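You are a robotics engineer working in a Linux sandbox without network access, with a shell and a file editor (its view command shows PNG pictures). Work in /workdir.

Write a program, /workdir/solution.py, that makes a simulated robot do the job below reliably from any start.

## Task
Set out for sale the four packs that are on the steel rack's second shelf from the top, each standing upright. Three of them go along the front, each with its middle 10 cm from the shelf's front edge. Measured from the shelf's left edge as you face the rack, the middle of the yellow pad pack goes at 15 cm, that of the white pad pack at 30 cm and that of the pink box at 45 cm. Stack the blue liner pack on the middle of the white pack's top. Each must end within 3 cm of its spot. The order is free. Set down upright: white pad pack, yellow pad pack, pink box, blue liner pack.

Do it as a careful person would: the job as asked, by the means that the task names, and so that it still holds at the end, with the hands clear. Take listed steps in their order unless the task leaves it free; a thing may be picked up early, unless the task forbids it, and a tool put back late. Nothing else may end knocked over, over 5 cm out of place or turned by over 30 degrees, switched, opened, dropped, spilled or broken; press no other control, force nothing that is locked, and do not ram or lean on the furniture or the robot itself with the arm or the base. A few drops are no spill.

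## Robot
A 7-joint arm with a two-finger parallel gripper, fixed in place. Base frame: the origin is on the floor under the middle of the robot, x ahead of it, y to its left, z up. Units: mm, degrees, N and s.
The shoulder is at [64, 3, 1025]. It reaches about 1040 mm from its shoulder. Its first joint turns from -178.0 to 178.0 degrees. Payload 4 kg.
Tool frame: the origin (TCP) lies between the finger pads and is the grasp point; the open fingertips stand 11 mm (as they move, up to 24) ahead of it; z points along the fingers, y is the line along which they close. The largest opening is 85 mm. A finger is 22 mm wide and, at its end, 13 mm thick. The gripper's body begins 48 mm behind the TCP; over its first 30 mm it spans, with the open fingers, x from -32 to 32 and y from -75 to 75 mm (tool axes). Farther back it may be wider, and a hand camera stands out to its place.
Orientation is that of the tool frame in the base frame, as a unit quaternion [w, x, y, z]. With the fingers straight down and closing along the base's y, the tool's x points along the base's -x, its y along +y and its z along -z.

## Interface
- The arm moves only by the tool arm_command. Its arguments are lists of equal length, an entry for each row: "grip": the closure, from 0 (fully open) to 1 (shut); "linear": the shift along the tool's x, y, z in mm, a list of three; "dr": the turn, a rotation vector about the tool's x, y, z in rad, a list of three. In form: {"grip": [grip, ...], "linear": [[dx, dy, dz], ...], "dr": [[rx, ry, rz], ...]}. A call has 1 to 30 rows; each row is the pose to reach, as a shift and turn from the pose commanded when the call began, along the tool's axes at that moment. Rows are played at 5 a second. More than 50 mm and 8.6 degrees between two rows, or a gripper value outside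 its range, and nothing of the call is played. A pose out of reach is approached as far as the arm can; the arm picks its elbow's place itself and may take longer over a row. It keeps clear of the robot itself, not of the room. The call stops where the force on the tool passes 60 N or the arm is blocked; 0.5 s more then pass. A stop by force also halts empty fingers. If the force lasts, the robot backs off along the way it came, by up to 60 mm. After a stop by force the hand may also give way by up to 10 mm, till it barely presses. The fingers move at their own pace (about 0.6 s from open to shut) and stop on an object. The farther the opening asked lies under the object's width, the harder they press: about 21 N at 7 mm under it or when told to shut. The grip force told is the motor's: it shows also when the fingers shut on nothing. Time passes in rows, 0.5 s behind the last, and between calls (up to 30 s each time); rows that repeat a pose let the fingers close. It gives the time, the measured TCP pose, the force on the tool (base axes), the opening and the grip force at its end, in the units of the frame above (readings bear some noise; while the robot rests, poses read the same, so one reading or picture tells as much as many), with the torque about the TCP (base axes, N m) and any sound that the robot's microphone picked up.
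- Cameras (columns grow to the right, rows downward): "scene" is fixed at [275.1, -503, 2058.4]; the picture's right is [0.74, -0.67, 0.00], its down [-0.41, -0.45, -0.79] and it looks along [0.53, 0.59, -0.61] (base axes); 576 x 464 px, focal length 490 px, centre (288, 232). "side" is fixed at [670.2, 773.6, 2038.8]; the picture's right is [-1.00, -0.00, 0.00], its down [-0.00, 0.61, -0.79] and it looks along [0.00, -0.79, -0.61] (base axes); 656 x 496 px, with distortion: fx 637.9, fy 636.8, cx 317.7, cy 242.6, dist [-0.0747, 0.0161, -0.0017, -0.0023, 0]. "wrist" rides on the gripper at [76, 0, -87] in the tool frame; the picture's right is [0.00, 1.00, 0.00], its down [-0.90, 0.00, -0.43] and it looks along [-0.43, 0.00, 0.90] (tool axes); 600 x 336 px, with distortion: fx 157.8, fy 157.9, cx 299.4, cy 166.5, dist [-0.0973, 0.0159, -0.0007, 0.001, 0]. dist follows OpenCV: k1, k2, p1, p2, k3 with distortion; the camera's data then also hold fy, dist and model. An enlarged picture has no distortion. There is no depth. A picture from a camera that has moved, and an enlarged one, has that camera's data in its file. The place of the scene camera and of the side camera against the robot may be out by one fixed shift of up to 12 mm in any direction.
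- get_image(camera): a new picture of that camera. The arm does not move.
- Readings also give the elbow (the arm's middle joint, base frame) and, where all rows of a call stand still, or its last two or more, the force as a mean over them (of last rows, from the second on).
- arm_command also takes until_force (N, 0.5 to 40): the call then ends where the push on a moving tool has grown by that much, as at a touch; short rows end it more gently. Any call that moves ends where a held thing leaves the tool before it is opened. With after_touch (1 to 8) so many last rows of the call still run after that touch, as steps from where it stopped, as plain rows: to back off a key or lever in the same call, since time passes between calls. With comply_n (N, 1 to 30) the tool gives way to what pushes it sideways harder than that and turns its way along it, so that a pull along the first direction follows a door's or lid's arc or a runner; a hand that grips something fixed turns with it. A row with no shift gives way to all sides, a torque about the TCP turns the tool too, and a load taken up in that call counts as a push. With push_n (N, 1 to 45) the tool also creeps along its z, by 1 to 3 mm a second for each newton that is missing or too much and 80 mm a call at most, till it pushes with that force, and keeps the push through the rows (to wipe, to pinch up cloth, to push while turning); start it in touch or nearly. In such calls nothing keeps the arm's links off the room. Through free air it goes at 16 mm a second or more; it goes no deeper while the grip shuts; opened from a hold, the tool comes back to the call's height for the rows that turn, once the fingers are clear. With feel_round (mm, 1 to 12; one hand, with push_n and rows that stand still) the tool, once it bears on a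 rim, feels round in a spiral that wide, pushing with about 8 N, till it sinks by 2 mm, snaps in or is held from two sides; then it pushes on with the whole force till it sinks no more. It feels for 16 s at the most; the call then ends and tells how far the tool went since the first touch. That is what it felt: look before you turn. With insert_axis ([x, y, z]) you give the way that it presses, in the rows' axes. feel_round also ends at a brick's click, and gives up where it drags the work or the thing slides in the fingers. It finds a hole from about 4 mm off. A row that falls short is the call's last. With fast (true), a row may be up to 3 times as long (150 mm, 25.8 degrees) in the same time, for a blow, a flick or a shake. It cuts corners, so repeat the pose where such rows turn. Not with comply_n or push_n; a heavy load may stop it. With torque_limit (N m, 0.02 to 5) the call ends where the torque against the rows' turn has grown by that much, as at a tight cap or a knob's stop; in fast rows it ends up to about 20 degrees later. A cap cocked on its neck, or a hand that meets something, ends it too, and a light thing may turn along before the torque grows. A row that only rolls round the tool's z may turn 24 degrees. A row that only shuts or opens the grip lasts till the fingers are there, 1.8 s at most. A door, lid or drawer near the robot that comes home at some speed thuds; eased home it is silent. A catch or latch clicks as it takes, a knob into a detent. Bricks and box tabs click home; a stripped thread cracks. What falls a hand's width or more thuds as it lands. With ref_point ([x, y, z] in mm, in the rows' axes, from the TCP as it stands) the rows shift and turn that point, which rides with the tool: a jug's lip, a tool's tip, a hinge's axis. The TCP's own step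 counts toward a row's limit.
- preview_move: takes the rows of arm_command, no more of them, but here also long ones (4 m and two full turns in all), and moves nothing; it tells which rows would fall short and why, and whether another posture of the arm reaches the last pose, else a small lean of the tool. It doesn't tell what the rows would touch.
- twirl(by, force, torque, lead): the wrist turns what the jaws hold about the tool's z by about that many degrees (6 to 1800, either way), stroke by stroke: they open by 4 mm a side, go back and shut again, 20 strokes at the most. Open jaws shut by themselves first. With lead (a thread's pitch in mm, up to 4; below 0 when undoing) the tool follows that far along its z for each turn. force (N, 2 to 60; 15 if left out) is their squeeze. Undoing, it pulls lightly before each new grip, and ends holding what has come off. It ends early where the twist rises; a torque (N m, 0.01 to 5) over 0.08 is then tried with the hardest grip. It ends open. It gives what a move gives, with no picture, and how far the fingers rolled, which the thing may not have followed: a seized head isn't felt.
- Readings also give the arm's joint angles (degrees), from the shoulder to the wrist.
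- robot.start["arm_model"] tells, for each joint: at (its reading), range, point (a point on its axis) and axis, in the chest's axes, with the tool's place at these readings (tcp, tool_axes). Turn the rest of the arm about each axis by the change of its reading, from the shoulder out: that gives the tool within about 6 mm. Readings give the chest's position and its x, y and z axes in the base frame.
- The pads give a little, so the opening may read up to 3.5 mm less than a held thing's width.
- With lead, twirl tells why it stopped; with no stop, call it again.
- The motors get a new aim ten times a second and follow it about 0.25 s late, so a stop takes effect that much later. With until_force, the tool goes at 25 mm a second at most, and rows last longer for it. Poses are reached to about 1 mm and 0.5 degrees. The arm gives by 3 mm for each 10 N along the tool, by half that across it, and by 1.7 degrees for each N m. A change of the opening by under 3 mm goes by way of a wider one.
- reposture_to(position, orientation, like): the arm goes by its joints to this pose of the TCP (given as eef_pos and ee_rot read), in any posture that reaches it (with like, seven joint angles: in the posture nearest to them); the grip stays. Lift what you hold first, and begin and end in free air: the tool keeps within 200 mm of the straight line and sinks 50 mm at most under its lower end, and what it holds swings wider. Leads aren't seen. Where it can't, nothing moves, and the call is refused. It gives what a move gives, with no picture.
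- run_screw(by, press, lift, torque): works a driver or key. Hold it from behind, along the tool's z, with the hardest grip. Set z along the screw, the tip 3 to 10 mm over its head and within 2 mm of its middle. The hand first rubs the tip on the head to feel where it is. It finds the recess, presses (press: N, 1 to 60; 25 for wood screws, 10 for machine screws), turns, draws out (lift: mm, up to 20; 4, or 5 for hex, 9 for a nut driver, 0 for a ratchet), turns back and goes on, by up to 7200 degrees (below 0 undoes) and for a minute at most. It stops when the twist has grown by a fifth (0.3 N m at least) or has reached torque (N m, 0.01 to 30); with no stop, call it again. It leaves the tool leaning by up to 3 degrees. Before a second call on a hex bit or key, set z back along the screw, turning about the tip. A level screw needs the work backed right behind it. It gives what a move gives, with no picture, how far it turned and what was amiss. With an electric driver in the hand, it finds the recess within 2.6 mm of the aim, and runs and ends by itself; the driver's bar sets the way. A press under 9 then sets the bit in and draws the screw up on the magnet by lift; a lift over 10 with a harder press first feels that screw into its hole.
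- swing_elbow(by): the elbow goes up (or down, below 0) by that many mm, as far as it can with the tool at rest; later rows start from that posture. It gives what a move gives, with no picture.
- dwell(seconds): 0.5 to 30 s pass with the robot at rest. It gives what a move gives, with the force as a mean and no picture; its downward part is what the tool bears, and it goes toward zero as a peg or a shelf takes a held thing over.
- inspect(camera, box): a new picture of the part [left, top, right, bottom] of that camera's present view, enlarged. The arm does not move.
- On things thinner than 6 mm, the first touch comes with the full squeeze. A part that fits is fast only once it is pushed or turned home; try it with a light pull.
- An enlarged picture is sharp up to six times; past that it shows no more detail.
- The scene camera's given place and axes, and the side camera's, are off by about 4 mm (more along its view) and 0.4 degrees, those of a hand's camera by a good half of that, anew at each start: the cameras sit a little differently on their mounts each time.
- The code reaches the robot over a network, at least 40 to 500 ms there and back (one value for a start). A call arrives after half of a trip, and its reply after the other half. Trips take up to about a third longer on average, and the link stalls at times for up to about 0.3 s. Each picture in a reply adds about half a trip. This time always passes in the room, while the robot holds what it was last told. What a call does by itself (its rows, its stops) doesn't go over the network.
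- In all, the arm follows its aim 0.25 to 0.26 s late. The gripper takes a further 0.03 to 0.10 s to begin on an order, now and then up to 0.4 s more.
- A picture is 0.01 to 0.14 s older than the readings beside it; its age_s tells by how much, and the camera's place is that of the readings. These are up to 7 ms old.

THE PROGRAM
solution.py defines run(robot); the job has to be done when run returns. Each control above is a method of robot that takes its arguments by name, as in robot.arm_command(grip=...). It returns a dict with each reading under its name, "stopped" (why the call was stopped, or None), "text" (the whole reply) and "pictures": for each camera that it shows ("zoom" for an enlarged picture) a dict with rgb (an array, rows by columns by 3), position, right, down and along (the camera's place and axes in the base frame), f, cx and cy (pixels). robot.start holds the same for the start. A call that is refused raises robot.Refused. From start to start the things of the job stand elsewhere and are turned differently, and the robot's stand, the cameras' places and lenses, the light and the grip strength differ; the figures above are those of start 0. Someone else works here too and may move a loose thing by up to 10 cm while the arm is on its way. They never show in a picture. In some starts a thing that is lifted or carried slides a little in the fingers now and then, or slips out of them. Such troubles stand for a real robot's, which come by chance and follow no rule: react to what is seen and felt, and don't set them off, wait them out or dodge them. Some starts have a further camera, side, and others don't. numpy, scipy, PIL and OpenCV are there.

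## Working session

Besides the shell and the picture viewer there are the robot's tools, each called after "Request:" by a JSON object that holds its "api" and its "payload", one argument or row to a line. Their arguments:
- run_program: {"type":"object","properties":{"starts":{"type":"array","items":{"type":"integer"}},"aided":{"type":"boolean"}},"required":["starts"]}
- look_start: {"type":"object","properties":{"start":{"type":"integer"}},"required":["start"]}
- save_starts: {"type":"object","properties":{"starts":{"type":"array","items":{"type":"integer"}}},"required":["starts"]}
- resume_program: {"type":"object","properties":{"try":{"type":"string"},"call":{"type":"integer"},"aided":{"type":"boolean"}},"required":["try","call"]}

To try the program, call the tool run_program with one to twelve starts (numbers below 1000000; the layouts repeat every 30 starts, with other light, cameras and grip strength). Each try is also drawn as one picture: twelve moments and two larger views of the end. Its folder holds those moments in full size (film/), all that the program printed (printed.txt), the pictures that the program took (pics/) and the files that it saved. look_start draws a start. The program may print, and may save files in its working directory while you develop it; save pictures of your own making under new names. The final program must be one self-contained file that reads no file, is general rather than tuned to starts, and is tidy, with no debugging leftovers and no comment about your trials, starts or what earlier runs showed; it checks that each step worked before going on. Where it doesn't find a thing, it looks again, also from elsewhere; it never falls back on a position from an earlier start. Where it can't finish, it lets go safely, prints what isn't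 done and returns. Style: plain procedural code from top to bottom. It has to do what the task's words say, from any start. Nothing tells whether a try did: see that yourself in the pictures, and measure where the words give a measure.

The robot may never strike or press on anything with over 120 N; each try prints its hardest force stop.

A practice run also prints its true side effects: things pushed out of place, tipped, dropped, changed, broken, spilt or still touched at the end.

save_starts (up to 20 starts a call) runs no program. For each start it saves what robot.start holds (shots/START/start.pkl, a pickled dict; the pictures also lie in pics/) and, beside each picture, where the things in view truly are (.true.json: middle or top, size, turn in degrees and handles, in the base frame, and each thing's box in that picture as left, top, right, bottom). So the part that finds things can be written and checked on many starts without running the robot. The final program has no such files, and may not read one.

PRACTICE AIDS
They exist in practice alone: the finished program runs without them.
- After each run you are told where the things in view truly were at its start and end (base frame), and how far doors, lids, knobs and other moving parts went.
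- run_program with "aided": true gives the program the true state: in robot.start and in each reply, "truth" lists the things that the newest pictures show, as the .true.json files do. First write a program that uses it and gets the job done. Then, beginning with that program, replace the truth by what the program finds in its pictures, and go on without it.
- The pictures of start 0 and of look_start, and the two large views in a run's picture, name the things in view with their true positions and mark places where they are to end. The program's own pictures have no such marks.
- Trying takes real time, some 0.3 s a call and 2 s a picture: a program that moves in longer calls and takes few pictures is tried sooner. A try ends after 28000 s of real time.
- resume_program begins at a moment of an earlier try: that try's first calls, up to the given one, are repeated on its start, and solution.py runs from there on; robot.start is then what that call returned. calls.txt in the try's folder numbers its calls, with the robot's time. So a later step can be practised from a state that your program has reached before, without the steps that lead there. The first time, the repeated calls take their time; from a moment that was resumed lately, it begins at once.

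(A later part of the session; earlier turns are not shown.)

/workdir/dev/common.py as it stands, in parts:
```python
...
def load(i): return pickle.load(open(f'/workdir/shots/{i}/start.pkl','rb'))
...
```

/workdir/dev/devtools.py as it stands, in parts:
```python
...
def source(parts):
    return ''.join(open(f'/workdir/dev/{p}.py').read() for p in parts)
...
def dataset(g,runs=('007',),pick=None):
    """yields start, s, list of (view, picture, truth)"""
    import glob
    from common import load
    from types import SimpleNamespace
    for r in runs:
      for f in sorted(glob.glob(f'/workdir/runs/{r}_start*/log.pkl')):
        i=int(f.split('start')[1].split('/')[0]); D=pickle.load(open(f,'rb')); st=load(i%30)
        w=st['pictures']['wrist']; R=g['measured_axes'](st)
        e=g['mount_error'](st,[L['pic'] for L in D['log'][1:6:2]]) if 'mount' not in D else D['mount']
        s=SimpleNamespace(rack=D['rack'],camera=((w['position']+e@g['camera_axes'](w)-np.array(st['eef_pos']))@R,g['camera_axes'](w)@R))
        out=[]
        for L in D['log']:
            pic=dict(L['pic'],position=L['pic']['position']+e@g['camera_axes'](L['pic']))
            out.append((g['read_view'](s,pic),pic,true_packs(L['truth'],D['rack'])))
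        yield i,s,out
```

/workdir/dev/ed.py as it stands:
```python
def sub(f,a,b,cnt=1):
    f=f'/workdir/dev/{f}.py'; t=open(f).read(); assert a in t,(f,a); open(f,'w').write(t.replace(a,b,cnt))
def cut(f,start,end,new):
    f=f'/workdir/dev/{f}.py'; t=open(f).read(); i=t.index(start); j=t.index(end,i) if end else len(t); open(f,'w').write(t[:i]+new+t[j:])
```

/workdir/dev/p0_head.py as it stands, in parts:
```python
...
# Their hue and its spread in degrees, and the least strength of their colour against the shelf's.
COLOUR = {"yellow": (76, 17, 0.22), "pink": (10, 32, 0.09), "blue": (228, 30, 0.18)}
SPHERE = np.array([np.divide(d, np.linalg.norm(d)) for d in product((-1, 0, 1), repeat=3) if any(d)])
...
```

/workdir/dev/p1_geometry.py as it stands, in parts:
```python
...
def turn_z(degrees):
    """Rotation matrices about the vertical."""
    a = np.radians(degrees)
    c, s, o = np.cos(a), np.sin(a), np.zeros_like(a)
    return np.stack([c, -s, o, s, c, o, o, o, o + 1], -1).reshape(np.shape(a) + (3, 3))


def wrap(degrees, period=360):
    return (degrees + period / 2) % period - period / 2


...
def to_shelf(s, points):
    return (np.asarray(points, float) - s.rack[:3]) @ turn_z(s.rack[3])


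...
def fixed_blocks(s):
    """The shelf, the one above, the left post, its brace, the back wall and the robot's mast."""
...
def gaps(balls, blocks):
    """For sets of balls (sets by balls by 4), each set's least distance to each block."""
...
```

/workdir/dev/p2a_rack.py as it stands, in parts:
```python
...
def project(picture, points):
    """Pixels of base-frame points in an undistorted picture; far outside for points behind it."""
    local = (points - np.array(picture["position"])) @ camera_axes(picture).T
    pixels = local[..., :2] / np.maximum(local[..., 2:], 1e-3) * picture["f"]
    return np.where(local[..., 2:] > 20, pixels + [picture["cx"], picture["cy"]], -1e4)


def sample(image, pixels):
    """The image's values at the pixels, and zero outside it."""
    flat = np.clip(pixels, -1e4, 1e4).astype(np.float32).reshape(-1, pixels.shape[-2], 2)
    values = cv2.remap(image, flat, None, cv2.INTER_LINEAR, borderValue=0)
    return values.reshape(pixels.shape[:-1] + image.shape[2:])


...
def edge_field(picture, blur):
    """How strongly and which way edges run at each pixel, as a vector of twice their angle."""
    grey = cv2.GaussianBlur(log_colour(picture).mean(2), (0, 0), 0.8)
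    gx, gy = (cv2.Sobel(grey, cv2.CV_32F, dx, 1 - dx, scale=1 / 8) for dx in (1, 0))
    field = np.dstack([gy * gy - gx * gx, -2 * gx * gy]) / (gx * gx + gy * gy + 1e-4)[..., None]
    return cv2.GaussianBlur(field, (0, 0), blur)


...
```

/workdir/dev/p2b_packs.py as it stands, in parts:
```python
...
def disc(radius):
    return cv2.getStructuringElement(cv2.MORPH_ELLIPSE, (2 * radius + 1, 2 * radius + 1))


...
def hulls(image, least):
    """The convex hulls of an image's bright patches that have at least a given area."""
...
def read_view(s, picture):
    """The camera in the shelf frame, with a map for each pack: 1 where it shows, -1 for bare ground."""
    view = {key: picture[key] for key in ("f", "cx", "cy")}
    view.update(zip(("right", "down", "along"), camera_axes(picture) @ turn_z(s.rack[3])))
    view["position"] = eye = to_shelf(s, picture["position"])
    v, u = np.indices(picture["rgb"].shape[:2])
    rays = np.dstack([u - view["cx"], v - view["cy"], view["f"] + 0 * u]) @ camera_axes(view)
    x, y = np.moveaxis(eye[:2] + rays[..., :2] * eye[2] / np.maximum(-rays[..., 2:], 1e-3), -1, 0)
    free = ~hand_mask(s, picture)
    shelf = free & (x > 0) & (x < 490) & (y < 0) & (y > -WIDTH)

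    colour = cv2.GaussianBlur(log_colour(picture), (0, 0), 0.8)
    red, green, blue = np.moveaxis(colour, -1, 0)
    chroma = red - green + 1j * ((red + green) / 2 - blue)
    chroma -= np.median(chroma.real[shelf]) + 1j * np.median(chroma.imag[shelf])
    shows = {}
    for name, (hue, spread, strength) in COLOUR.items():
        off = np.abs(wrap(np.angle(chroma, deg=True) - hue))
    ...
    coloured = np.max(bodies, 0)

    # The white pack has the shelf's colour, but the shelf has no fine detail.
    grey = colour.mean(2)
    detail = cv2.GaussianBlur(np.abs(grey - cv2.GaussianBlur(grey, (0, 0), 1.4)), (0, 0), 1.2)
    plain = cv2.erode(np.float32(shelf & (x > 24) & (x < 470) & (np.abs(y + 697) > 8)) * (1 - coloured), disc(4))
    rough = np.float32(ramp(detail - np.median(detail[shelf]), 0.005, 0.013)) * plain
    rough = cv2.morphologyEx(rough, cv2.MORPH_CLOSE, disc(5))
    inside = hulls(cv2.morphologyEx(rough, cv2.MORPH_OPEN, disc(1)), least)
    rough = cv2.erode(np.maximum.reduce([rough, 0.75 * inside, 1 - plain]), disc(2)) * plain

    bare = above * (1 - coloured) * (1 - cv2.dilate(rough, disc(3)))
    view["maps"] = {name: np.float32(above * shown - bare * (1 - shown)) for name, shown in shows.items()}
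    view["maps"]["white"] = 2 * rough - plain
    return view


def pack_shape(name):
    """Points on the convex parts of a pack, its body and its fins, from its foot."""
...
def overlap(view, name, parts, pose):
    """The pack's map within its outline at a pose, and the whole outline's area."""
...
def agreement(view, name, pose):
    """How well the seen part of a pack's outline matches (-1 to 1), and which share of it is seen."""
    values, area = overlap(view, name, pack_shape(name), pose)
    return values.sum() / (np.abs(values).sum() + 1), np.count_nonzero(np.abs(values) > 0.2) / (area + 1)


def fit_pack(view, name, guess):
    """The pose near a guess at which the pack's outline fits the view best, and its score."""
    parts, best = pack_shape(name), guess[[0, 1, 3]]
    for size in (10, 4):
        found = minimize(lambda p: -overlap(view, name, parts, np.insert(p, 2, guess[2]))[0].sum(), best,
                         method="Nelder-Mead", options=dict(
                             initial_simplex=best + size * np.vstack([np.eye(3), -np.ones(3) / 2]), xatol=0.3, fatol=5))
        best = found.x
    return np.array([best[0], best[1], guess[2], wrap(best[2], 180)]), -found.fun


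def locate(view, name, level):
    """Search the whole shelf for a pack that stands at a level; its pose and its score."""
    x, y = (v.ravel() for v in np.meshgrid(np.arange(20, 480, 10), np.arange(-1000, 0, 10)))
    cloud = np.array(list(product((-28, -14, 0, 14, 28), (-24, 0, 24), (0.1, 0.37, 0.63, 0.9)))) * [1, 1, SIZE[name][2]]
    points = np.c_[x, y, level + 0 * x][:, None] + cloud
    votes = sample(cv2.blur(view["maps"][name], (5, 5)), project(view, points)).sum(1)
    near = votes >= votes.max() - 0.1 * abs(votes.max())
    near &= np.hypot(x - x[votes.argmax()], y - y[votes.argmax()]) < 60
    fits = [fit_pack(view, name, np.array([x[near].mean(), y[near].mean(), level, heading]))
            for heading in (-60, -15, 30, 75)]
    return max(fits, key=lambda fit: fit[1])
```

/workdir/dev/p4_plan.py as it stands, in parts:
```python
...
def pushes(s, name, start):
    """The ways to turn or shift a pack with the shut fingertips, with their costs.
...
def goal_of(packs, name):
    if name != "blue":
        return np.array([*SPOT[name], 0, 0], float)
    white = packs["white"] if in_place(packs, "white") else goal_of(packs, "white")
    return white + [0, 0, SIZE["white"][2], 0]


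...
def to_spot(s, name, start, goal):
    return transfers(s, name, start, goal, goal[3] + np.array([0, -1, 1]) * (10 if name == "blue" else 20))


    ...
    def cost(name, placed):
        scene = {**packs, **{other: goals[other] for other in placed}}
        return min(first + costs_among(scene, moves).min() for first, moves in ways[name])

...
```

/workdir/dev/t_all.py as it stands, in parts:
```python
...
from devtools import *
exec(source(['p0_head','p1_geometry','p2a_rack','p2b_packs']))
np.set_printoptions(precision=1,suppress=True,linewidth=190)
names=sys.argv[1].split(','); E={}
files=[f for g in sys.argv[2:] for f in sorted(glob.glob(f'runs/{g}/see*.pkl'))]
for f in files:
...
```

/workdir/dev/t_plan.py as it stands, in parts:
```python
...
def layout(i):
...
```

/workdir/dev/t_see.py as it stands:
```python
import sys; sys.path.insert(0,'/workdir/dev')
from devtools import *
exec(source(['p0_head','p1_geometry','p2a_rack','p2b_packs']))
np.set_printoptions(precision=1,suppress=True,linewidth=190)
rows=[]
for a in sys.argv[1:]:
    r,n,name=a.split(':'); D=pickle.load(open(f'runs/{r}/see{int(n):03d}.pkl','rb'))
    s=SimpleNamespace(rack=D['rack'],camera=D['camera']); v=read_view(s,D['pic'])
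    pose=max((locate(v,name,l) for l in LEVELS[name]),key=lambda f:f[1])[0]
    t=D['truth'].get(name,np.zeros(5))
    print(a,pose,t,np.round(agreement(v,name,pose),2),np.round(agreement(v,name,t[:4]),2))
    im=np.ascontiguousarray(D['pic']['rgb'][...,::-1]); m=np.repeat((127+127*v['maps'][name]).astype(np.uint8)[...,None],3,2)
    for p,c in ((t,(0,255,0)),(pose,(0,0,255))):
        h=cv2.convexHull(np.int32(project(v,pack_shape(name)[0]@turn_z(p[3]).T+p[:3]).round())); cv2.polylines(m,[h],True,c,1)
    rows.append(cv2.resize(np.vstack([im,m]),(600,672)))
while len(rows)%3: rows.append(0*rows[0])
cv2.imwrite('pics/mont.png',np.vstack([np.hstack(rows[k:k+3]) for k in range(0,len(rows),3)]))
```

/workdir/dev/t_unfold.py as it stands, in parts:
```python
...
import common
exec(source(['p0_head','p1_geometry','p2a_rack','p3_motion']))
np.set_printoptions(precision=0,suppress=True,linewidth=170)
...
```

View /workdir/pics/mont.png

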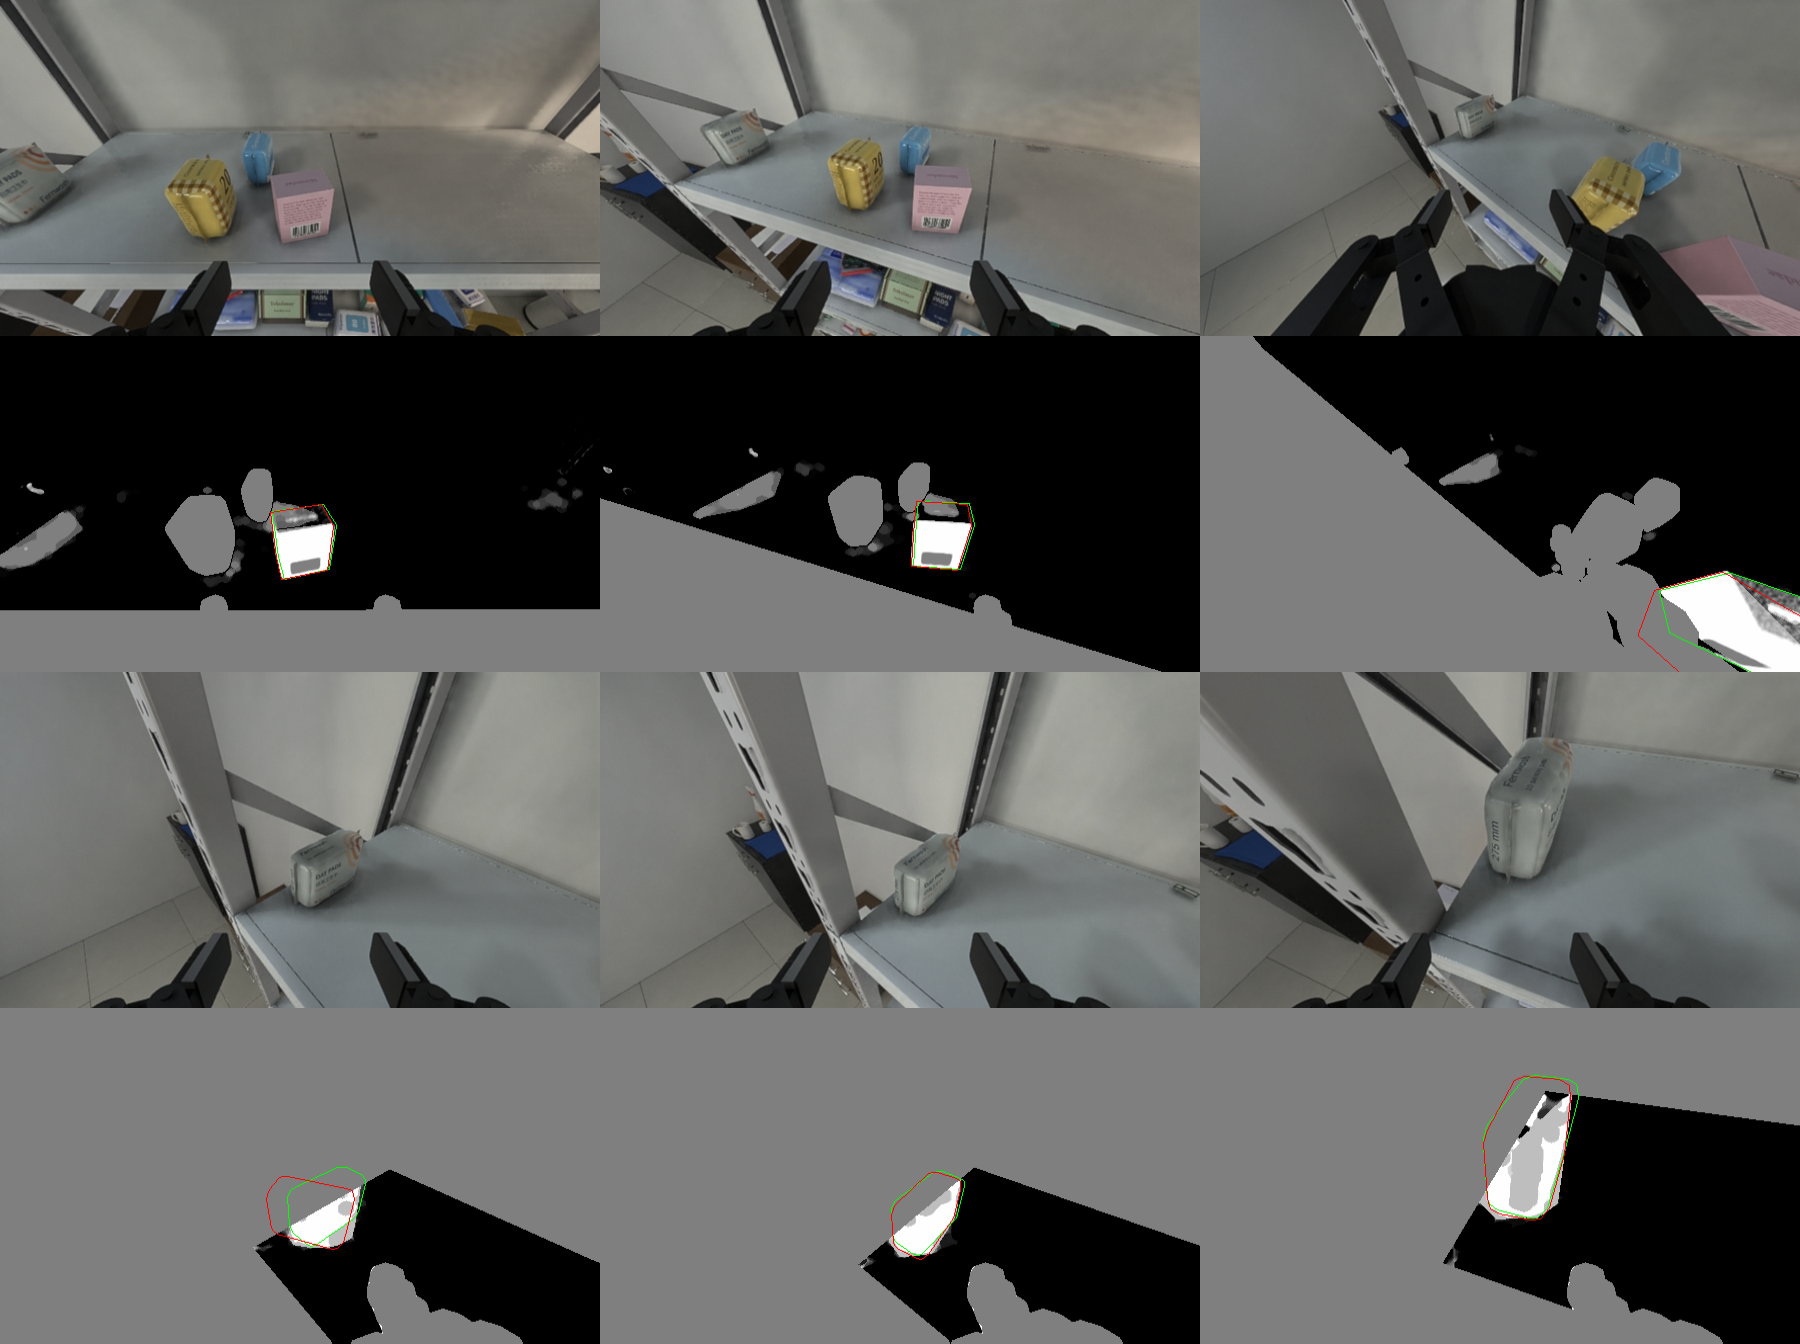

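```bash
cd /workdir/dev; cat t_post.py t_dbg.py; cat > /tmp/a.py <<'E'
import sys; sys.path.insert(0,'/workdir/dev')
from t_plan import *
for i in range(20):
    s=layout(i); print(i,to_shelf(s,s.arm.shoulder)[:2],round(s.rack[3]),{k[0]:v[[0,1,3]].round().astype(int).tolist() for k,v in s.packs.items()})
s=layout(14); s.moves={}
s.packs['white']=np.array([179.,-52,0,14])
mv=pushes(s,'white',s.packs['white'])
fb=fixed_blocks(s)
G=gaps(mv.balls,fb)
for end in np.unique(mv.ends,axis=0):
    m=np.all(mv.ends==end,1); k=np.flatnonzero(m)[mv.cost[m].argmin()]
    t=to_spot(s,'white',end,goal_of(s.packs,'white')); j=t.cost.argmin()
    print(end,round(mv.cost[k]),G[k],mv.ways[k,1],'|',round(t.cost[j]),gaps(t.balls[j:j+1],fb)[0],t.ways[j,1])
E
python /tmp/a.py
```

```text
import sys; sys.path.insert(0,'/workdir/dev')
from devtools import *
from common import load,truth
exec(source(['p0_head','p1_geometry','p4_plan']))
np.set_printoptions(precision=0,suppress=True,linewidth=190)
G={n:grasp_places(n) for n in SIZE}
for a in sys.argv[1:]:
    i,name=a.split(':'); i=int(i)
    st=load(i); tr=truth(i); rack=get_rack(dict(truth=tr)); P={k:v[:4].copy() for k,v in true_packs(tr,rack).items()}
    P['white'][0]-=6
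    s=SimpleNamespace(rack=rack,arm=read_arm(st),packs=P,grasps=G)
    goal=goal_of(P,name); m=transfers(s,name,P[name],goal,[0]); k=m.cost.argmin()
    print(i,P[name],'direct',round(m.cost[k]),m.ways[k][1],gaps(m.balls[k:k+1],fixed_blocks(s))[0])
    m=pushes(s,name,P[name]); out=[]
    for end in np.unique(m.ends,axis=0):
        w=np.flatnonzero(np.all(m.ends==end,1)); k=w[m.cost[w].argmin()]
        t=transfers(s,name,end,goal,[0]); j=t.cost.argmin()
        out.append((m.cost[k]+t.cost[j],f"   {end} push {m.cost[k]:.0f} {m.ways[k][1]} {gaps(m.balls[k:k+1],fixed_blocks(s))[0]} then {t.cost[j]:.0f} {t.ways[j][1]} {gaps(t.balls[j:j+1],fixed_blocks(s))[0]}"))
    for c,o in sorted(out)[:4]: print(o)
import sys; sys.path.insert(0,'/workdir/dev')
import t_plan as T
from t_plan import *
i=int(sys.argv[1]); s=layout(i); ns=T.next_steps
def spy(s,p):
    out=ns(s,p); 
    if N[0]<=int(sys.argv[2]):
        print('EXP',{k[0]:v[[0,1,3]] for k,v in p.items()}.__repr__().replace('array',''),round(outlook(s,p)))
        print('    ',[(x.name[0]+x.kind[0],*x.end[[0,1,3]].round().astype(int).tolist(),round(x.cost),round(outlook(s,x.after))) for x in sorted(out,key=lambda x:x.cost+1.5*outlook(s,x.after))[:6]], [(n[0],sum(x.name==n and x.kind=='push' for x in out)) for n in SIZE])
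    else: sys.exit()
    return out
T.next_steps=spy
make_plan(s)
0 [-540. -400.] 0 {'w': [145, -120, 0], 'y': [103, -468, 0], 'p': [75, -570, 51], 'b': [269, -520, -20]}
1 [-540. -400.] 0 {'w': [143, -75, 0], 'y': [90, -442, 0], 'p': [92, -592, -7], 'b': [250, -512, -4]}
2 [-308.    8.] 45 {'w': [137, -187, 0], 'y': [76, -440, 0], 'p': [74, -631, 24], 'b': [243, -566, -47]}
3 [-540. -300.] 0 {'w': [166, -129, 0], 'y': [125, -440, 0], 'p': [114, -581, 13], 'b': [275, -520, -20]}
4 [-540. -300.] 0 {'w': [116, -215, 0], 'y': [134, -429, 0], 'p': [107, -608, 20], 'b': [239, -526, 7]}
5 [-340. -350.] 0 {'w': [153, -210, 0], 'y': [98, -441, 0], 'p': [113, -645, -14], 'b': [234, -536, 64]}
6 [-540. -400.] 0 {'w': [127, -156, 0], 'y': [108, -436, 0], 'p': [84, -578, -28], 'b': [240, -509, 79]}
7 [-340. -300.] 0 {'w': [105, -133, 0], 'y': [85, -451, 0], 'p': [85, -616, 84], 'b': [254, -541, 19]}
8 [-458. -458.] -45 {'w': [139, -92, 0], 'y': [97, -433, 0], 'p': [138, -645, -33], 'b': [274, -570, 31]}
9 [-408. -307.] -45 {'w': [123, -121, 0], 'y': [73, -436, 0], 'p': [102, -549, -14], 'b': [252, -533, -3]}
10 [-340. -200.] 0 {'w': [101, -191, 0], 'y': [109, -430, 0], 'p': [123, -638, -53], 'b': [260, -545, -18]}
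11 [-540. -400.] 0 {'w': [141, -81, 0], 'y': [89, -465, 0], 'p': [121, -576, -42], 'b': [271, -511, -5]}
12 [-540. -400.] 0 {'w': [112, -226, 0], 'y': [111, -442, 0], 'p': [106, -565, -88], 'b': [253, -546, -68]}
13 [-440. -500.] 0 {'w': [147, -163, 0], 'y': [134, -428, 0], 'p': [114, -627, -80], 'b': [238, -573, 9]}
14 [-390. -450.] 0 {'w': [169, -50, 0], 'y': [118, -440, 0], 'p': [98, -605, -75], 'b': [277, -507, -1]}
15 [-390. -450.] 0 {'w': [153, -228, 0], 'y': [117, -452, 0], 'p': [131, -603, -42], 'b': [278, -545, -37]}
16 [-440. -200.] 0 {'w': [152, -141, 0], 'y': [85, -440, 0], 'p': [146, -640, 33], 'b': [258, -501, -29]}
17 [-540. -200.] 0 {'w': [154, -144, 0], 'y': [82, -461, 0], 'p': [112, -594, -57], 'b': [238, -515, -39]}
18 [-340. -200.] 0 {'w': [156, -146, 0], 'y': [95, -449, 0], 'p': [116, -638, -72], 'b': [258, -515, 73]}
19 [-540. -400.] 0 {'w': [109, -70, 0], 'y': [74, -451, 0], 'p': [114, -612, -13], 'b': [223, -507, -10]}
[192. -45.   0.   6.] 177 [ 20. 230.  28.  12. 254.  65.  30.] [ 89. -78.  40.  30.  30.] | 1475 [ 13. 257. -25.  11. 249.  31.  18.] [159. -49.  61.   1.   8.]
[194. -48.   0.  14.] 174 [ 20. 238.  29.   8. 251.  54.  28.] [ 88. -76.  40.  20.  30.] | 1356 [ 16. 231.  -2.  10. 245.  48.  17.] [157. -58.  57.   9.  22.]
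[194. -52.   0.  22.] 1394 [ 20. 236.  33.   4. 251.  54.  28.] [ 88. -76.  40.  20.  30.] | 1312 [ 16. 185.  20.   5. 244.  71.  30.] [159. -66.  57.  17.  30.]
[205. -41.   0.  -1.] 188 [ 20. 215.  28.  12. 243.  81.  35.] [ 90. -80.  40.  40.  30.] | 2704 [ 13. 257. -24.   2. 236.  37.  18.] [171. -40.  61.   4.   8.]
[206. -45.   0.  14.] 1393 [ 20. 232.  26.   5. 239.  56.  28.] [ 88. -76.  40.  20.  30.] | 1386 [ 16. 223.  15.  -9. 234.  70.  17.] [169. -54.  57.  19.  22.]
[207. -50.   0.  29.] 1439 [ 20. 228.  33.  -4. 239.  57.  28.] [ 88. -76.  40.  20.  30.] | 1350 [ 16. 177.  38.  -3. 231.  78.  30.] [174. -68.  57.  24.  30.]
[218. -38.   0.  -9.] 1426 [ 20. 203.  24.   4. 227.  87.  40.] [ 92. -81.  40.  50.  30.] | 2808 [ 13. 257. -31.  -2. 222.  33.  12.] [171. -30.  61.  -4.   8.]
[220. -42.   0.  14.] 1417 [ 20. 226.  25.   1. 225.  60.  28.] [ 88. -76.  40.  20.  30.] | 1402 [ 16. 218.  14. -12. 220.  62.  17.] [183. -51.  57.  19.  22.]
[220. -46.   0.  37.] 1496 [ 20. 213.  47. -14. 228.  70.  30.] [ 89. -78.  40.  30.  30.] | 1401 [ 16. 210.  56. -13. 219.  75.  17.] [190. -69.  57.  32.  22.]
[234. -37.   0. -18.] 1491 [ 20. 200.  24.  -7. 211. 119.  63.] [ 93. -82.  40.  60.  30.] | 4267 [ 13. 257. -58. -21. 204.  42.  18.] [202. -26.  61. -13.   8.]
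[235. -39.   0.  46.] 1542 [ 20. 207.  47. -22. 218.  73.  32.] [ 89. -78.  40.  30.  30.] | 1456 [ 16. 199.  77. -24. 207.  77.  17.] [209. -67.  57.  41.  22.]
[235. -38.   0.  14.] 1437 [ 20. 220.  25.  -2. 210.  63.  28.] [ 88. -76.  40.  20.  30.] | 1381 [ 16. 216.   8.  -8. 204.  73.  17.] [198. -47.  57.  14.  22.]
[250. -29.   0.  56.] 1551 [ 20. 200.  61. -22. 209.  81.  35.] [ 90. -80.  40.  40.  30.] | 1444 [ 16. 193. 100. -21. 197.  76.  17.] [229. -61.  57.  51.  22.]
[252. -39.   0. -28.] 1536 [ 20. 200.  15. -14. 194.  87.  40.] [ 92. -81.  40.  50.  30.] | 4573 [ 15. 257. -48. -30. 185.  34.  26.] [210. -16.  61. -23.   8.]
[253. -34.   0.  14.] 1467 [ 20. 214.  25.  -7. 192.  67.  28.] [ 88. -76.  40.  20.  30.] | 1406 [ 16. 212.  11. -13. 186.  65.  17.] [216. -43.  57.  14.  22.]
```

```bash
cd /workdir; cat > dev/t_edge.py <<'E'
import sys,glob; sys.path.insert(0,'/workdir/dev')
from devtools import *
exec(source(['p0_head','p1_geometry','p2a_rack','p2b_packs']))
np.set_printoptions(precision=1,suppress=True,linewidth=190)
files=[f for g in ['008*','009*','010*','011_start1*','012*'] for f in sorted(glob.glob(f'runs/{g}/see*.pkl'))]
_ov=overlap; LAM=[0]
def fit2(view,name,guess,lam):
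    parts,best=pack_shape(name),guess[[0,1,3]]
    def score(p):
        pose=np.insert(p,2,guess[2]); sc=overlap(view,name,parts,pose)[0].sum()
        h=cv2.convexHull(np.float32(project(view,parts[0]@turn_z(pose[3]).T+pose[:3])))[:,0]
        d=np.roll(h,-1,0)-h; L=np.hypot(*d.T)+1e-6
        k=np.linspace(0,1,8,endpoint=False)[:,None,None]+1/16
        a,c=np.moveaxis(sample(view['edges'],h+k*d),-1,0)
        return -(sc+lam*((a*(d[:,0]**2-d[:,1]**2)+c*2*d[:,0]*d[:,1])/L).mean(0).sum())
    for size in (8,3):
        f=minimize(score,best,method='Nelder-Mead',options=dict(initial_simplex=best+size*np.vstack([np.eye(3),-np.ones(3)/2]),xatol=.3,fatol=5)); best=f.x
    return np.array([best[0],best[1],guess[2],wrap(best[2],180)]),-f.fun
E={}
for f in files:
    D=pickle.load(open(f,'rb')); name='white'
    if name not in D['truth']: continue
    t=D['truth'][name]
    if t[4]>8: continue
    s=SimpleNamespace(rack=D['rack'],camera=D['camera'])
    eye=to_shelf(s,D['pic']['position'])
    if np.linalg.norm(t[:3]-eye)>480: continue
    if D['focus']!='white' and 'start14' not in f: continue
    v=read_view(s,D['pic'])
    if agreement(v,name,t[:4])[1]<0.4: continue
    v['edges']=edge_field(D['pic'],1.5)
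    p0=locate(v,name,0)[0]
    kind='stacked' if D['truth'].get('blue',[0,0,0])[2]>50 else 'post' if t[1]>-85 else 'free'
    for lam in (0,3,8):
        pose=p0 if lam==0 else max((fit2(v,name,g,lam) for g in (p0,p0*[1,1,1,0]+[10,0,0,0])),key=lambda x:x[1])[0]
        d=pose-t[:4]; d[3]=wrap(d[3],180); d[:3]=d[:3]@turn_z(t[3])
        E.setdefault((kind,'high' if D['tool'][2]>130 else 'low',lam),[]).append(d[[0,1,3]])
for k,v in sorted(E.items()):
    v=np.array(v); print(k,len(v),'mean',v.mean(0),'sd',v.std(0),'max',np.abs(v).max(0))
E
time python dev/t_edge.py
```

```text
('free', 'high', 0) 77 mean [-0.9  1.   1. ] sd [1.6 2.1 2.4] max [ 6.  14.3 15. ]
('free', 'high', 3) 77 mean [0.2 0.9 1. ] sd [2.3 1.8 2.2] max [ 9.9 12.1 10.8]
('free', 'high', 8) 77 mean [1.8 0.8 1.1] sd [2.6 1.6 2. ] max [ 9.8 10.2  7.2]
('free', 'low', 0) 123 mean [3.2 0.9 1.2] sd [2.  1.1 1.4] max [6.7 3.9 4.6]
('free', 'low', 3) 123 mean [3.2 0.7 1. ] sd [1.6 1.1 1.4] max [6.6 3.5 4.6]
('free', 'low', 8) 123 mean [3.1 0.5 1. ] sd [1.5 1.1 1.4] max [6.1 3.4 4.7]
('post', 'high', 0) 12 mean [-7.6  0.4 -2.3] sd [ 8.8  2.5 17.6] max [35.7  5.6 59.9]
('post', 'high', 3) 12 mean [-7.  -0.4 -0.3] sd [ 9.3  1.6 12. ] max [36.3  3.8 39.3]
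('post', 'high', 8) 12 mean [-4.  -0.3  2.7] sd [6.  1.6 2.1] max [13.9  3.2  5.6]
('post', 'low', 0) 3 mean [-6.8  2.7  2.2] sd [3.4 1.3 2.9] max [11.6  4.3  6.3]
('post', 'low', 3) 3 mean [-6.4  2.7  1.6] sd [3.4 2.3 2.7] max [11.2  5.5  5.3]
('post', 'low', 8) 3 mean [-7.2  2.6  0.4] sd [4.2 2.5 3.1] max [13.   5.7  4.6]
('stacked', 'high', 0) 15 mean [-15.3   3.7  -0.3] sd [16.   9.2 25.6] max [56.5 26.9 79. ]
('stacked', 'high', 3) 15 mean [-11.7   3.2   1.5] sd [15.3  9.3 25.2] max [57.7 26.8 79. ]
('stacked', 'high', 8) 15 mean [-6.8  1.3 -0.5] sd [15.6  3.7 10.4] max [61.  13.8 38.8]
real	1m38.308s
user	1m37.751s
sys	0m1.301s
```

```bash
cd /workdir; cat > /tmp/e.py <<'E'
import sys; sys.path.insert(0,'/workdir/dev')
from ed import *
sub('p2b_packs','view["maps"]["white"] = 2 * rough - plain','view["maps"]["white"] = np.float32(2 * rough - plain - 0.7 * (free & (x < 24)))')
sub('p0_head','"pink": (10, 32, 0.09)','"pink": (-3, 45, 0.09)')
E
python /tmp/e.py; sed -i 's/for lam in (0,3,8)/for lam in (0,8)/' dev/t_edge.py; python dev/t_edge.py;  python dev/t_all.py pink '01[012]*' '00[89]*'
```

```text
('free', 'high', 0) 77 mean [-0.8  1.   0.9] sd [1.6 2.1 2.4] max [ 6.  14.3 15. ]
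('free', 'high', 8) 77 mean [1.8 0.8 1.1] sd [2.6 1.6 2. ] max [ 9.8 10.2  7.2]
('free', 'low', 0) 123 mean [3.2 0.9 1.2] sd [2.  1.2 1.4] max [6.7 3.9 4.6]
('free', 'low', 8) 123 mean [3.1 0.5 1. ] sd [1.5 1.1 1.4] max [6.1 3.4 4.7]
('post', 'high', 0) 12 mean [-7.6  0.4 -2.3] sd [ 8.8  2.5 17.6] max [35.7  5.6 59.9]
('post', 'high', 8) 12 mean [-4.  -0.3  2.7] sd [6.  1.6 2.1] max [13.9  3.2  5.6]
('post', 'low', 0) 3 mean [-6.6  2.7  2.2] sd [3.1 1.3 2.9] max [11.   4.2  6.3]
('post', 'low', 8) 3 mean [-7.2  2.6  0.5] sd [4.2 2.5 3.1] max [13.   5.8  4.6]
('stacked', 'high', 0) 15 mean [-8.7  4.  -0.8] sd [11.2  9.9 29.2] max [39.9 30.3 79.8]
('stacked', 'high', 8) 15 mean [-1.8  0.8  3. ] sd [4.  1.7 2.7] max [11.   4.1  9.9]
('pink', 'high') 47 mean [ -2.1   0.1  -0.1  99.  101.9] sd [1.4 1.5 0.8 1.5 3.2] max [4.9 2.8 2.2] min [91.8 88.9]
('pink', 'low') 35 mean [ -2.    0.5  -0.2  99.5 101.8] sd [1.1 1.6 0.3 0.7 0.3] max [4.8 3.1 1.1] min [ 95.5 100.7]
```

```bash
cd /workdir; cat > /tmp/e.py <<'E'
import sys; sys.path.insert(0,'/workdir/dev')
from ed import *
sub('p2b_packs','''- 0.7 * (free & (x < 24)))
''','''- 0.7 * (free & (x < 24)))
    view["edges"] = edge_field(picture, 1.5) * free[..., None]
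''')
cut('p2b_packs','def fit_pack','def locate','''def on_edges(view, points):
    """How many pixels of the points' outline run along edges of the view."""
    corners = cv2.convexHull(np.float32(project(view, points)))[:, 0]
    sides = np.roll(corners, -1, 0) - corners
    pixels = corners + np.linspace(0.06, 0.94, 8)[:, None, None] * sides
    along, across = sample(view["edges"], pixels).mean(0).T
    du, dv = sides.T
    return np.sum((along * (du * du - dv * dv) + across * 2 * du * dv) / (np.hypot(du, dv) + 1e-6))


def fit_pack(view, name, guess):
    """The pose near a guess at which the pack's outline fits the view best, and its score."""
    parts, best = pack_shape(name), guess[[0, 1, 3]]

    def misfit(place):
        pose = np.insert(place, 2, guess[2])
        body = parts[0] @ turn_z(pose[3]).T + pose[:3]
        return -overlap(view, name, parts, pose)[0].sum() - 8 * on_edges(view, body)

    for size in (10, 4):
        simplex = best + size * np.vstack([np.eye(3), -np.ones(3) / 2])
        found = minimize(misfit, best, method="Nelder-Mead",
                         options=dict(initial_simplex=simplex, xatol=0.3, fatol=5))
        best = found.x
    return np.array([best[0], best[1], guess[2], wrap(best[2], 180)]), -found.fun


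''')
E
python /tmp/e.py; (python dev/t_all.py white '01[012]*' '009*' '008*' > /tmp/o1 & python dev/t_all.py pink,yellow,blue '010*' '012*' '011_start1*' >/tmp/o2; wait); cat /tmp/o1 /tmp/o2; python dev/t_see.py 011_start19:11:white 011_start19:13:white 011_start19:14:white
```

```text
010_start3:031:white [1.  4.1 2.  8.6] 1.0 0.58
010_start3:046:white [-8.2  0.6  0.   3.3] 0.94 0.61
011_start19:013:white [-13.2   5.9   0.   -0.4] 0.94 1.0
012_start13:027:white [-12.    0.6   1.    3.3] 0.92 0.93
012_start13:044:white [-7.5  0.4  3.   3. ] 0.94 0.55
012_start14:016:white [-9.7 -0.5  0.   3.5] 0.95 0.6
012_start14:019:white [-12.4  -0.4   0.    0.2] 0.95 0.57
012_start14:020:white [-12.9  -0.8   0.    1.2] 0.94 0.58
012_start6:016:white [-8.2 -1.   0.   1.4] 0.91 1.04
012_start6:025:white [-8.9 -1.6  1.   2.1] 0.93 0.95
012_start6:038:white [-10.3  -1.2   3.    2.1] 0.89 0.59
009_start10:029:white [7.6 0.3 0.  0.9] 0.95 1.02
('white', 'high') 105 mean [ 0.5  0.6  1.6 95.7 93.1] sd [ 3.8  1.4  2.1  2.7 18.2] max [12.9  4.1  8.6] min [81.  49.8]
('white', 'low') 127 mean [ 2.9  0.5  1.  90.5 99.4] sd [2.2 1.2 1.5 4.3 6.1] max [13.2  5.9  4.6] min [73.6 81.1]
010_start3:032:blue [-7.2  1.2  3.   3.4] 0.94 1.0
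010_start3:047:blue [-9.4 -0.3  0.   5.2] 0.92 0.98
012_start6:037:blue [-7.2  1.   3.  -0.7] 0.87 1.01
('yellow', 'high') 28 mean [ -1.3   0.9  -0.5  96.4 102.9] sd [0.8 1.4 1.1 0.9 0.6] max [2.4 3.3 3.5] min [ 94.5 101.6]
('pink', 'high') 43 mean [ -1.7   0.1  -0.2  98.9 101.8] sd [1.  1.4 0.5 1.6 3.4] max [4.4 3.5 1.3] min [91.5 88.9]
('blue', 'high') 33 mean [ -2.7   0.5   0.6  94.3 101.6] sd [1.8 1.7 1.6 3.4 4.8] max [9.4 3.3 5.2] min [85.4 83.3]
('yellow', 'low') 20 mean [ -1.2   0.5  -0.9  97.2 100.8] sd [0.8 1.5 0.6 0.8 0.5] max [2.6 3.  2.4] min [95.3 99.9]
('blue', 'low') 27 mean [ -2.2   0.8   0.4  89.9 101.4] sd [1.6 1.6 1.3 5.4 0.8] max [7.2 4.  3.7] min [80.6 99.5]
('pink', 'low') 33 mean [ -1.4   0.5  -0.3  99.5 101.9] sd [0.8 1.6 0.4 0.7 0.3] max [3.5 3.2 1. ] min [ 96. 101.]
011_start19:11:white [107.6 -71.    0.   -1.4] [109. -70.   0.   0.   0.] [0.8 1. ] [0.8 1. ]
011_start19:13:white [ 95.8 -64.1   0.   -0.4] [109. -70.   0.   0.   0.] [0.9 1. ] [1. 1.]
011_start19:14:white [155.4 -74.    0.   21.8] [153.2 -78.2  -1.   18.1  -1. ] [1. 1.] [1. 1.]
```

View /workdir/pics/mont.png

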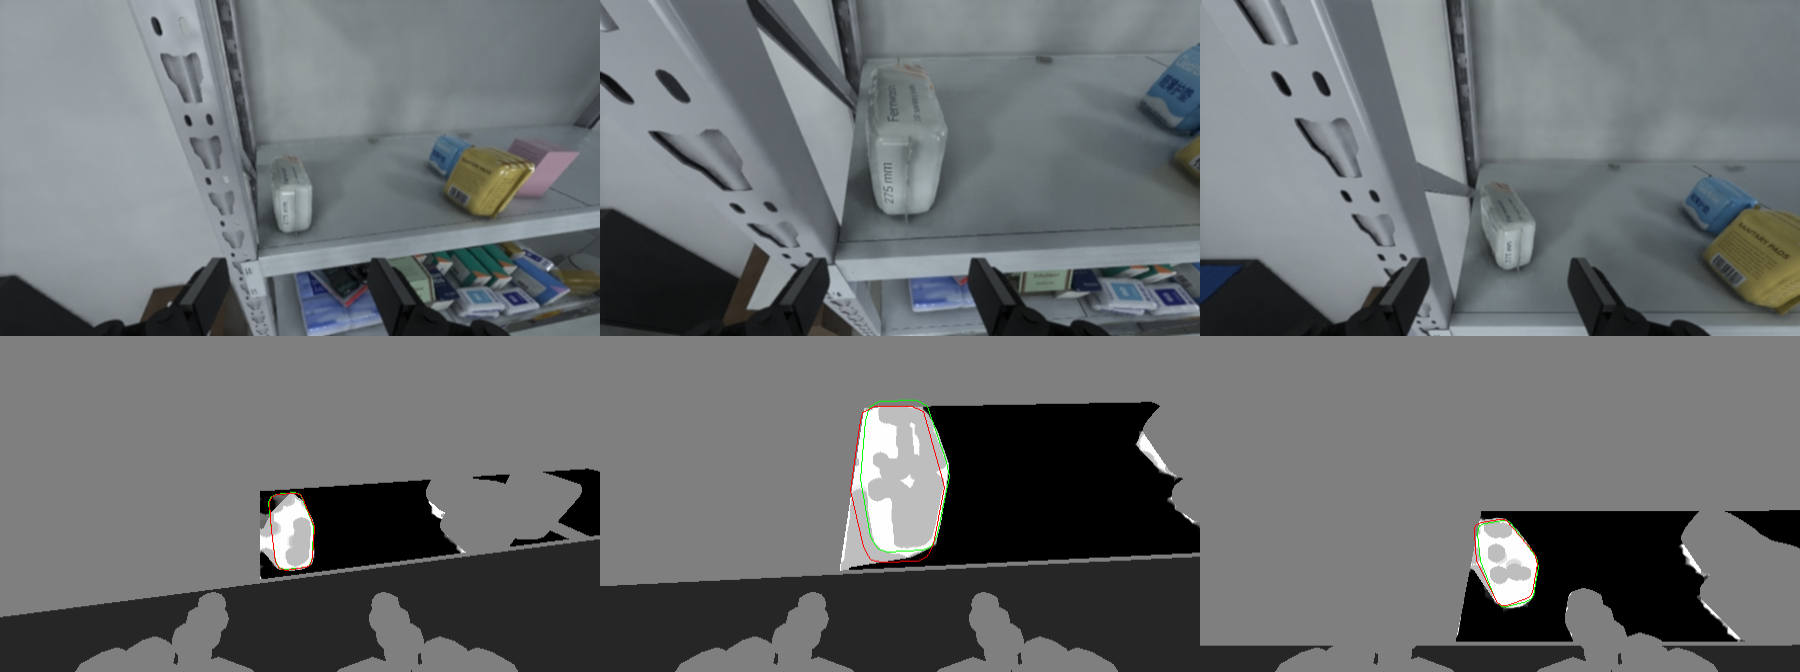

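```bash
cd /workdir; cat > /tmp/e.py <<'E'
import sys; sys.path.insert(0,'/workdir/dev')
from ed import *
sub('p2b_packs','''inside = hulls(cv2.morphologyEx(rough, cv2.MORPH_OPEN, disc(1)), least)''','''inside = hulls(cv2.morphologyEx(rough, cv2.MORPH_OPEN, disc(3)), least)''')
sub('p2b_packs','''shelf = free & (x > 0) & (x < 490) & (y < 0) & (y > -WIDTH)''','''shelf = free & (x > 0) & (x < 490) & (y < -5) & (y > -WIDTH)''')
E
python /tmp/e.py; (python dev/t_all.py white '01[012]*'  > /tmp/o1 & python dev/t_all.py white '009*' '008*' >/tmp/o2; wait); cat /tmp/o1 /tmp/o2
```

```text
010_start3:031:white [1.  5.1 2.  9.7] 1.0 0.58
010_start3:051:white [3.4 0.9 0.  1.3] 0.44 0.97
010_start3:055:white [2.9 1.  0.  0.9] 0.51 1.02
012_start14:016:white [-8.4  0.   0.   4.9] 0.94 0.54
012_start14:020:white [-12.8  -0.9   0.    1.1] 0.92 0.54
012_start5:023:white [ 2.7 -1.   1.   0.6] 0.11 1.01
012_start7:006:white [-0.4 -3.4  0.   7.1] 0.98 0.98
012_start7:010:white [ 1.6 -1.5  0.   7.2] 0.99 0.98
('white', 'high') 65 mean [ 0.1  0.5  2.4 95.5 85.3] sd [ 2.8  1.6  2.4  3.7 20.9] max [12.8  5.1  9.7] min [79.9 49.7]
('white', 'low') 40 mean [ 2.1 -0.1  1.1 79.3 93.7] sd [ 1.3  1.5  1.4 16.1  8.3] max [3.7 2.9 4.5] min [10.5 80. ]
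009_start10:029:white [7.2 0.4 0.  1.4] 0.94 1.03
('white', 'high') 40 mean [  2.9   0.8   0.2  95.6 104.1] sd [0.7 0.8 0.9 0.7 0.2] max [4.4 2.3 5.5] min [ 94.4 103.7]
('white', 'low') 87 mean [  3.5   0.7   1.1  92.  101.8] sd [1.3 0.7 1.5 1.1 1.6] max [7.2 3.  4.9] min [88.6 97.7]
```

```bash
cd /workdir; sed -i 's/cv2.MORPH_OPEN, disc(3)), least)/cv2.MORPH_OPEN, disc(2)), least)/' dev/p2b_packs.py; python dev/t_all.py white '01[012]*'  > /tmp/o1 & sleep 3;  sed -i 's/inside = hulls(cv2.morphologyEx(rough, cv2.MORPH_OPEN, disc(2)), least)/inside = hulls(cv2.morphologyEx(rough, cv2.MORPH_OPEN, disc(1)), least)/' dev/p2b_packs.py;  python dev/t_all.py white '01[012]*' >/tmp/o2; wait; cat /tmp/o1 /tmp/o2; grep -n MORPH_OPEN dev/p2b_packs.py;  python dev/t_see.py 012_start14:20:white 012_start5:23:white 010_start3:51:white
```

```text
010_start3:031:white [1.4 4.1 2.  8.4] 1.0 0.58
010_start3:051:white [3.4 0.9 0.  1.2] 0.55 0.98
012_start13:027:white [-14.2   0.4   1.    4. ] 0.88 0.94
012_start14:016:white [-8.  -0.1  0.   4.6] 0.96 0.55
012_start14:019:white [-7.3 -0.4  0.   4.2] 0.95 0.53
012_start14:020:white [-12.7  -0.    0.    0.4] 0.94 0.53
012_start7:006:white [-0.4 -3.4  0.   7.1] 0.98 0.98
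012_start7:010:white [ 1.5 -1.4  0.   7.4] 0.99 0.98
('white', 'high') 65 mean [-0.2  0.4  2.4 95.6 85.5] sd [ 3.5  1.5  2.4  3.6 20.9] max [14.2  4.1  8.4] min [80.8 49.9]
('white', 'low') 40 mean [ 2.  -0.2  1.  84.8 93.9] sd [1.3 1.5 1.4 8.  8.4] max [3.7 2.6 4.3] min [55.1 80.1]
010_start3:031:white [1.  4.1 2.  8.6] 1.0 0.58
011_start12:028:white [-9.5  0.1  1.   1.8] 0.94 0.92
012_start13:027:white [-14.2   0.6   1.    4.2] 0.89 0.94
012_start14:016:white [-8.  -0.5  0.   4.7] 0.95 0.55
012_start14:020:white [-12.8  -0.6   0.    0.5] 0.94 0.53
012_start6:016:white [-8.2 -1.   0.   1.4] 0.91 1.04
012_start6:025:white [-8.9 -1.6  1.   2.1] 0.93 0.95
012_start6:038:white [-10.3  -1.2   3.    2.1] 0.89 0.59
012_start7:006:white [-0.6 -3.2  0.   7.2] 0.99 0.98
012_start7:010:white [ 1.7 -1.6  0.   7.1] 0.98 0.98
('white', 'high') 65 mean [-1.1  0.3  2.5 95.4 85.7] sd [ 4.1  1.5  2.4  3.5 20.6] max [14.2  4.1  8.6] min [81.4 49.8]
('white', 'low') 40 mean [ 1.9 -0.2  1.  86.2 94. ] sd [1.4 1.5 1.4 5.6 8.4] max [4.6 2.8 4.6] min [73.7 80.4]
58:    bodies = [hulls(cv2.morphologyEx(np.float32(shown) * above, cv2.MORPH_OPEN, disc(2)), least) for shown in shows.values()]
67:    inside = hulls(cv2.morphologyEx(rough, cv2.MORPH_OPEN, disc(1)), least)
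012_start14:20:white [156.2 -50.6   0.    0.5] [169. -50.   0.   0.   0.] [0.9 0.5] [0.9 0.5]
012_start5:23:white [  89.  -480.9    0.     7. ] [  86.  -480.5   -1.     6.8   -1. ] [0.8 1. ] [0.8 1. ]
010_start3:51:white [ 100.5 -303.1    0.    -0.9] [  97.  -303.9    0.    -1.8   -1. ] [0.7 1. ] [0.7 1. ]
```

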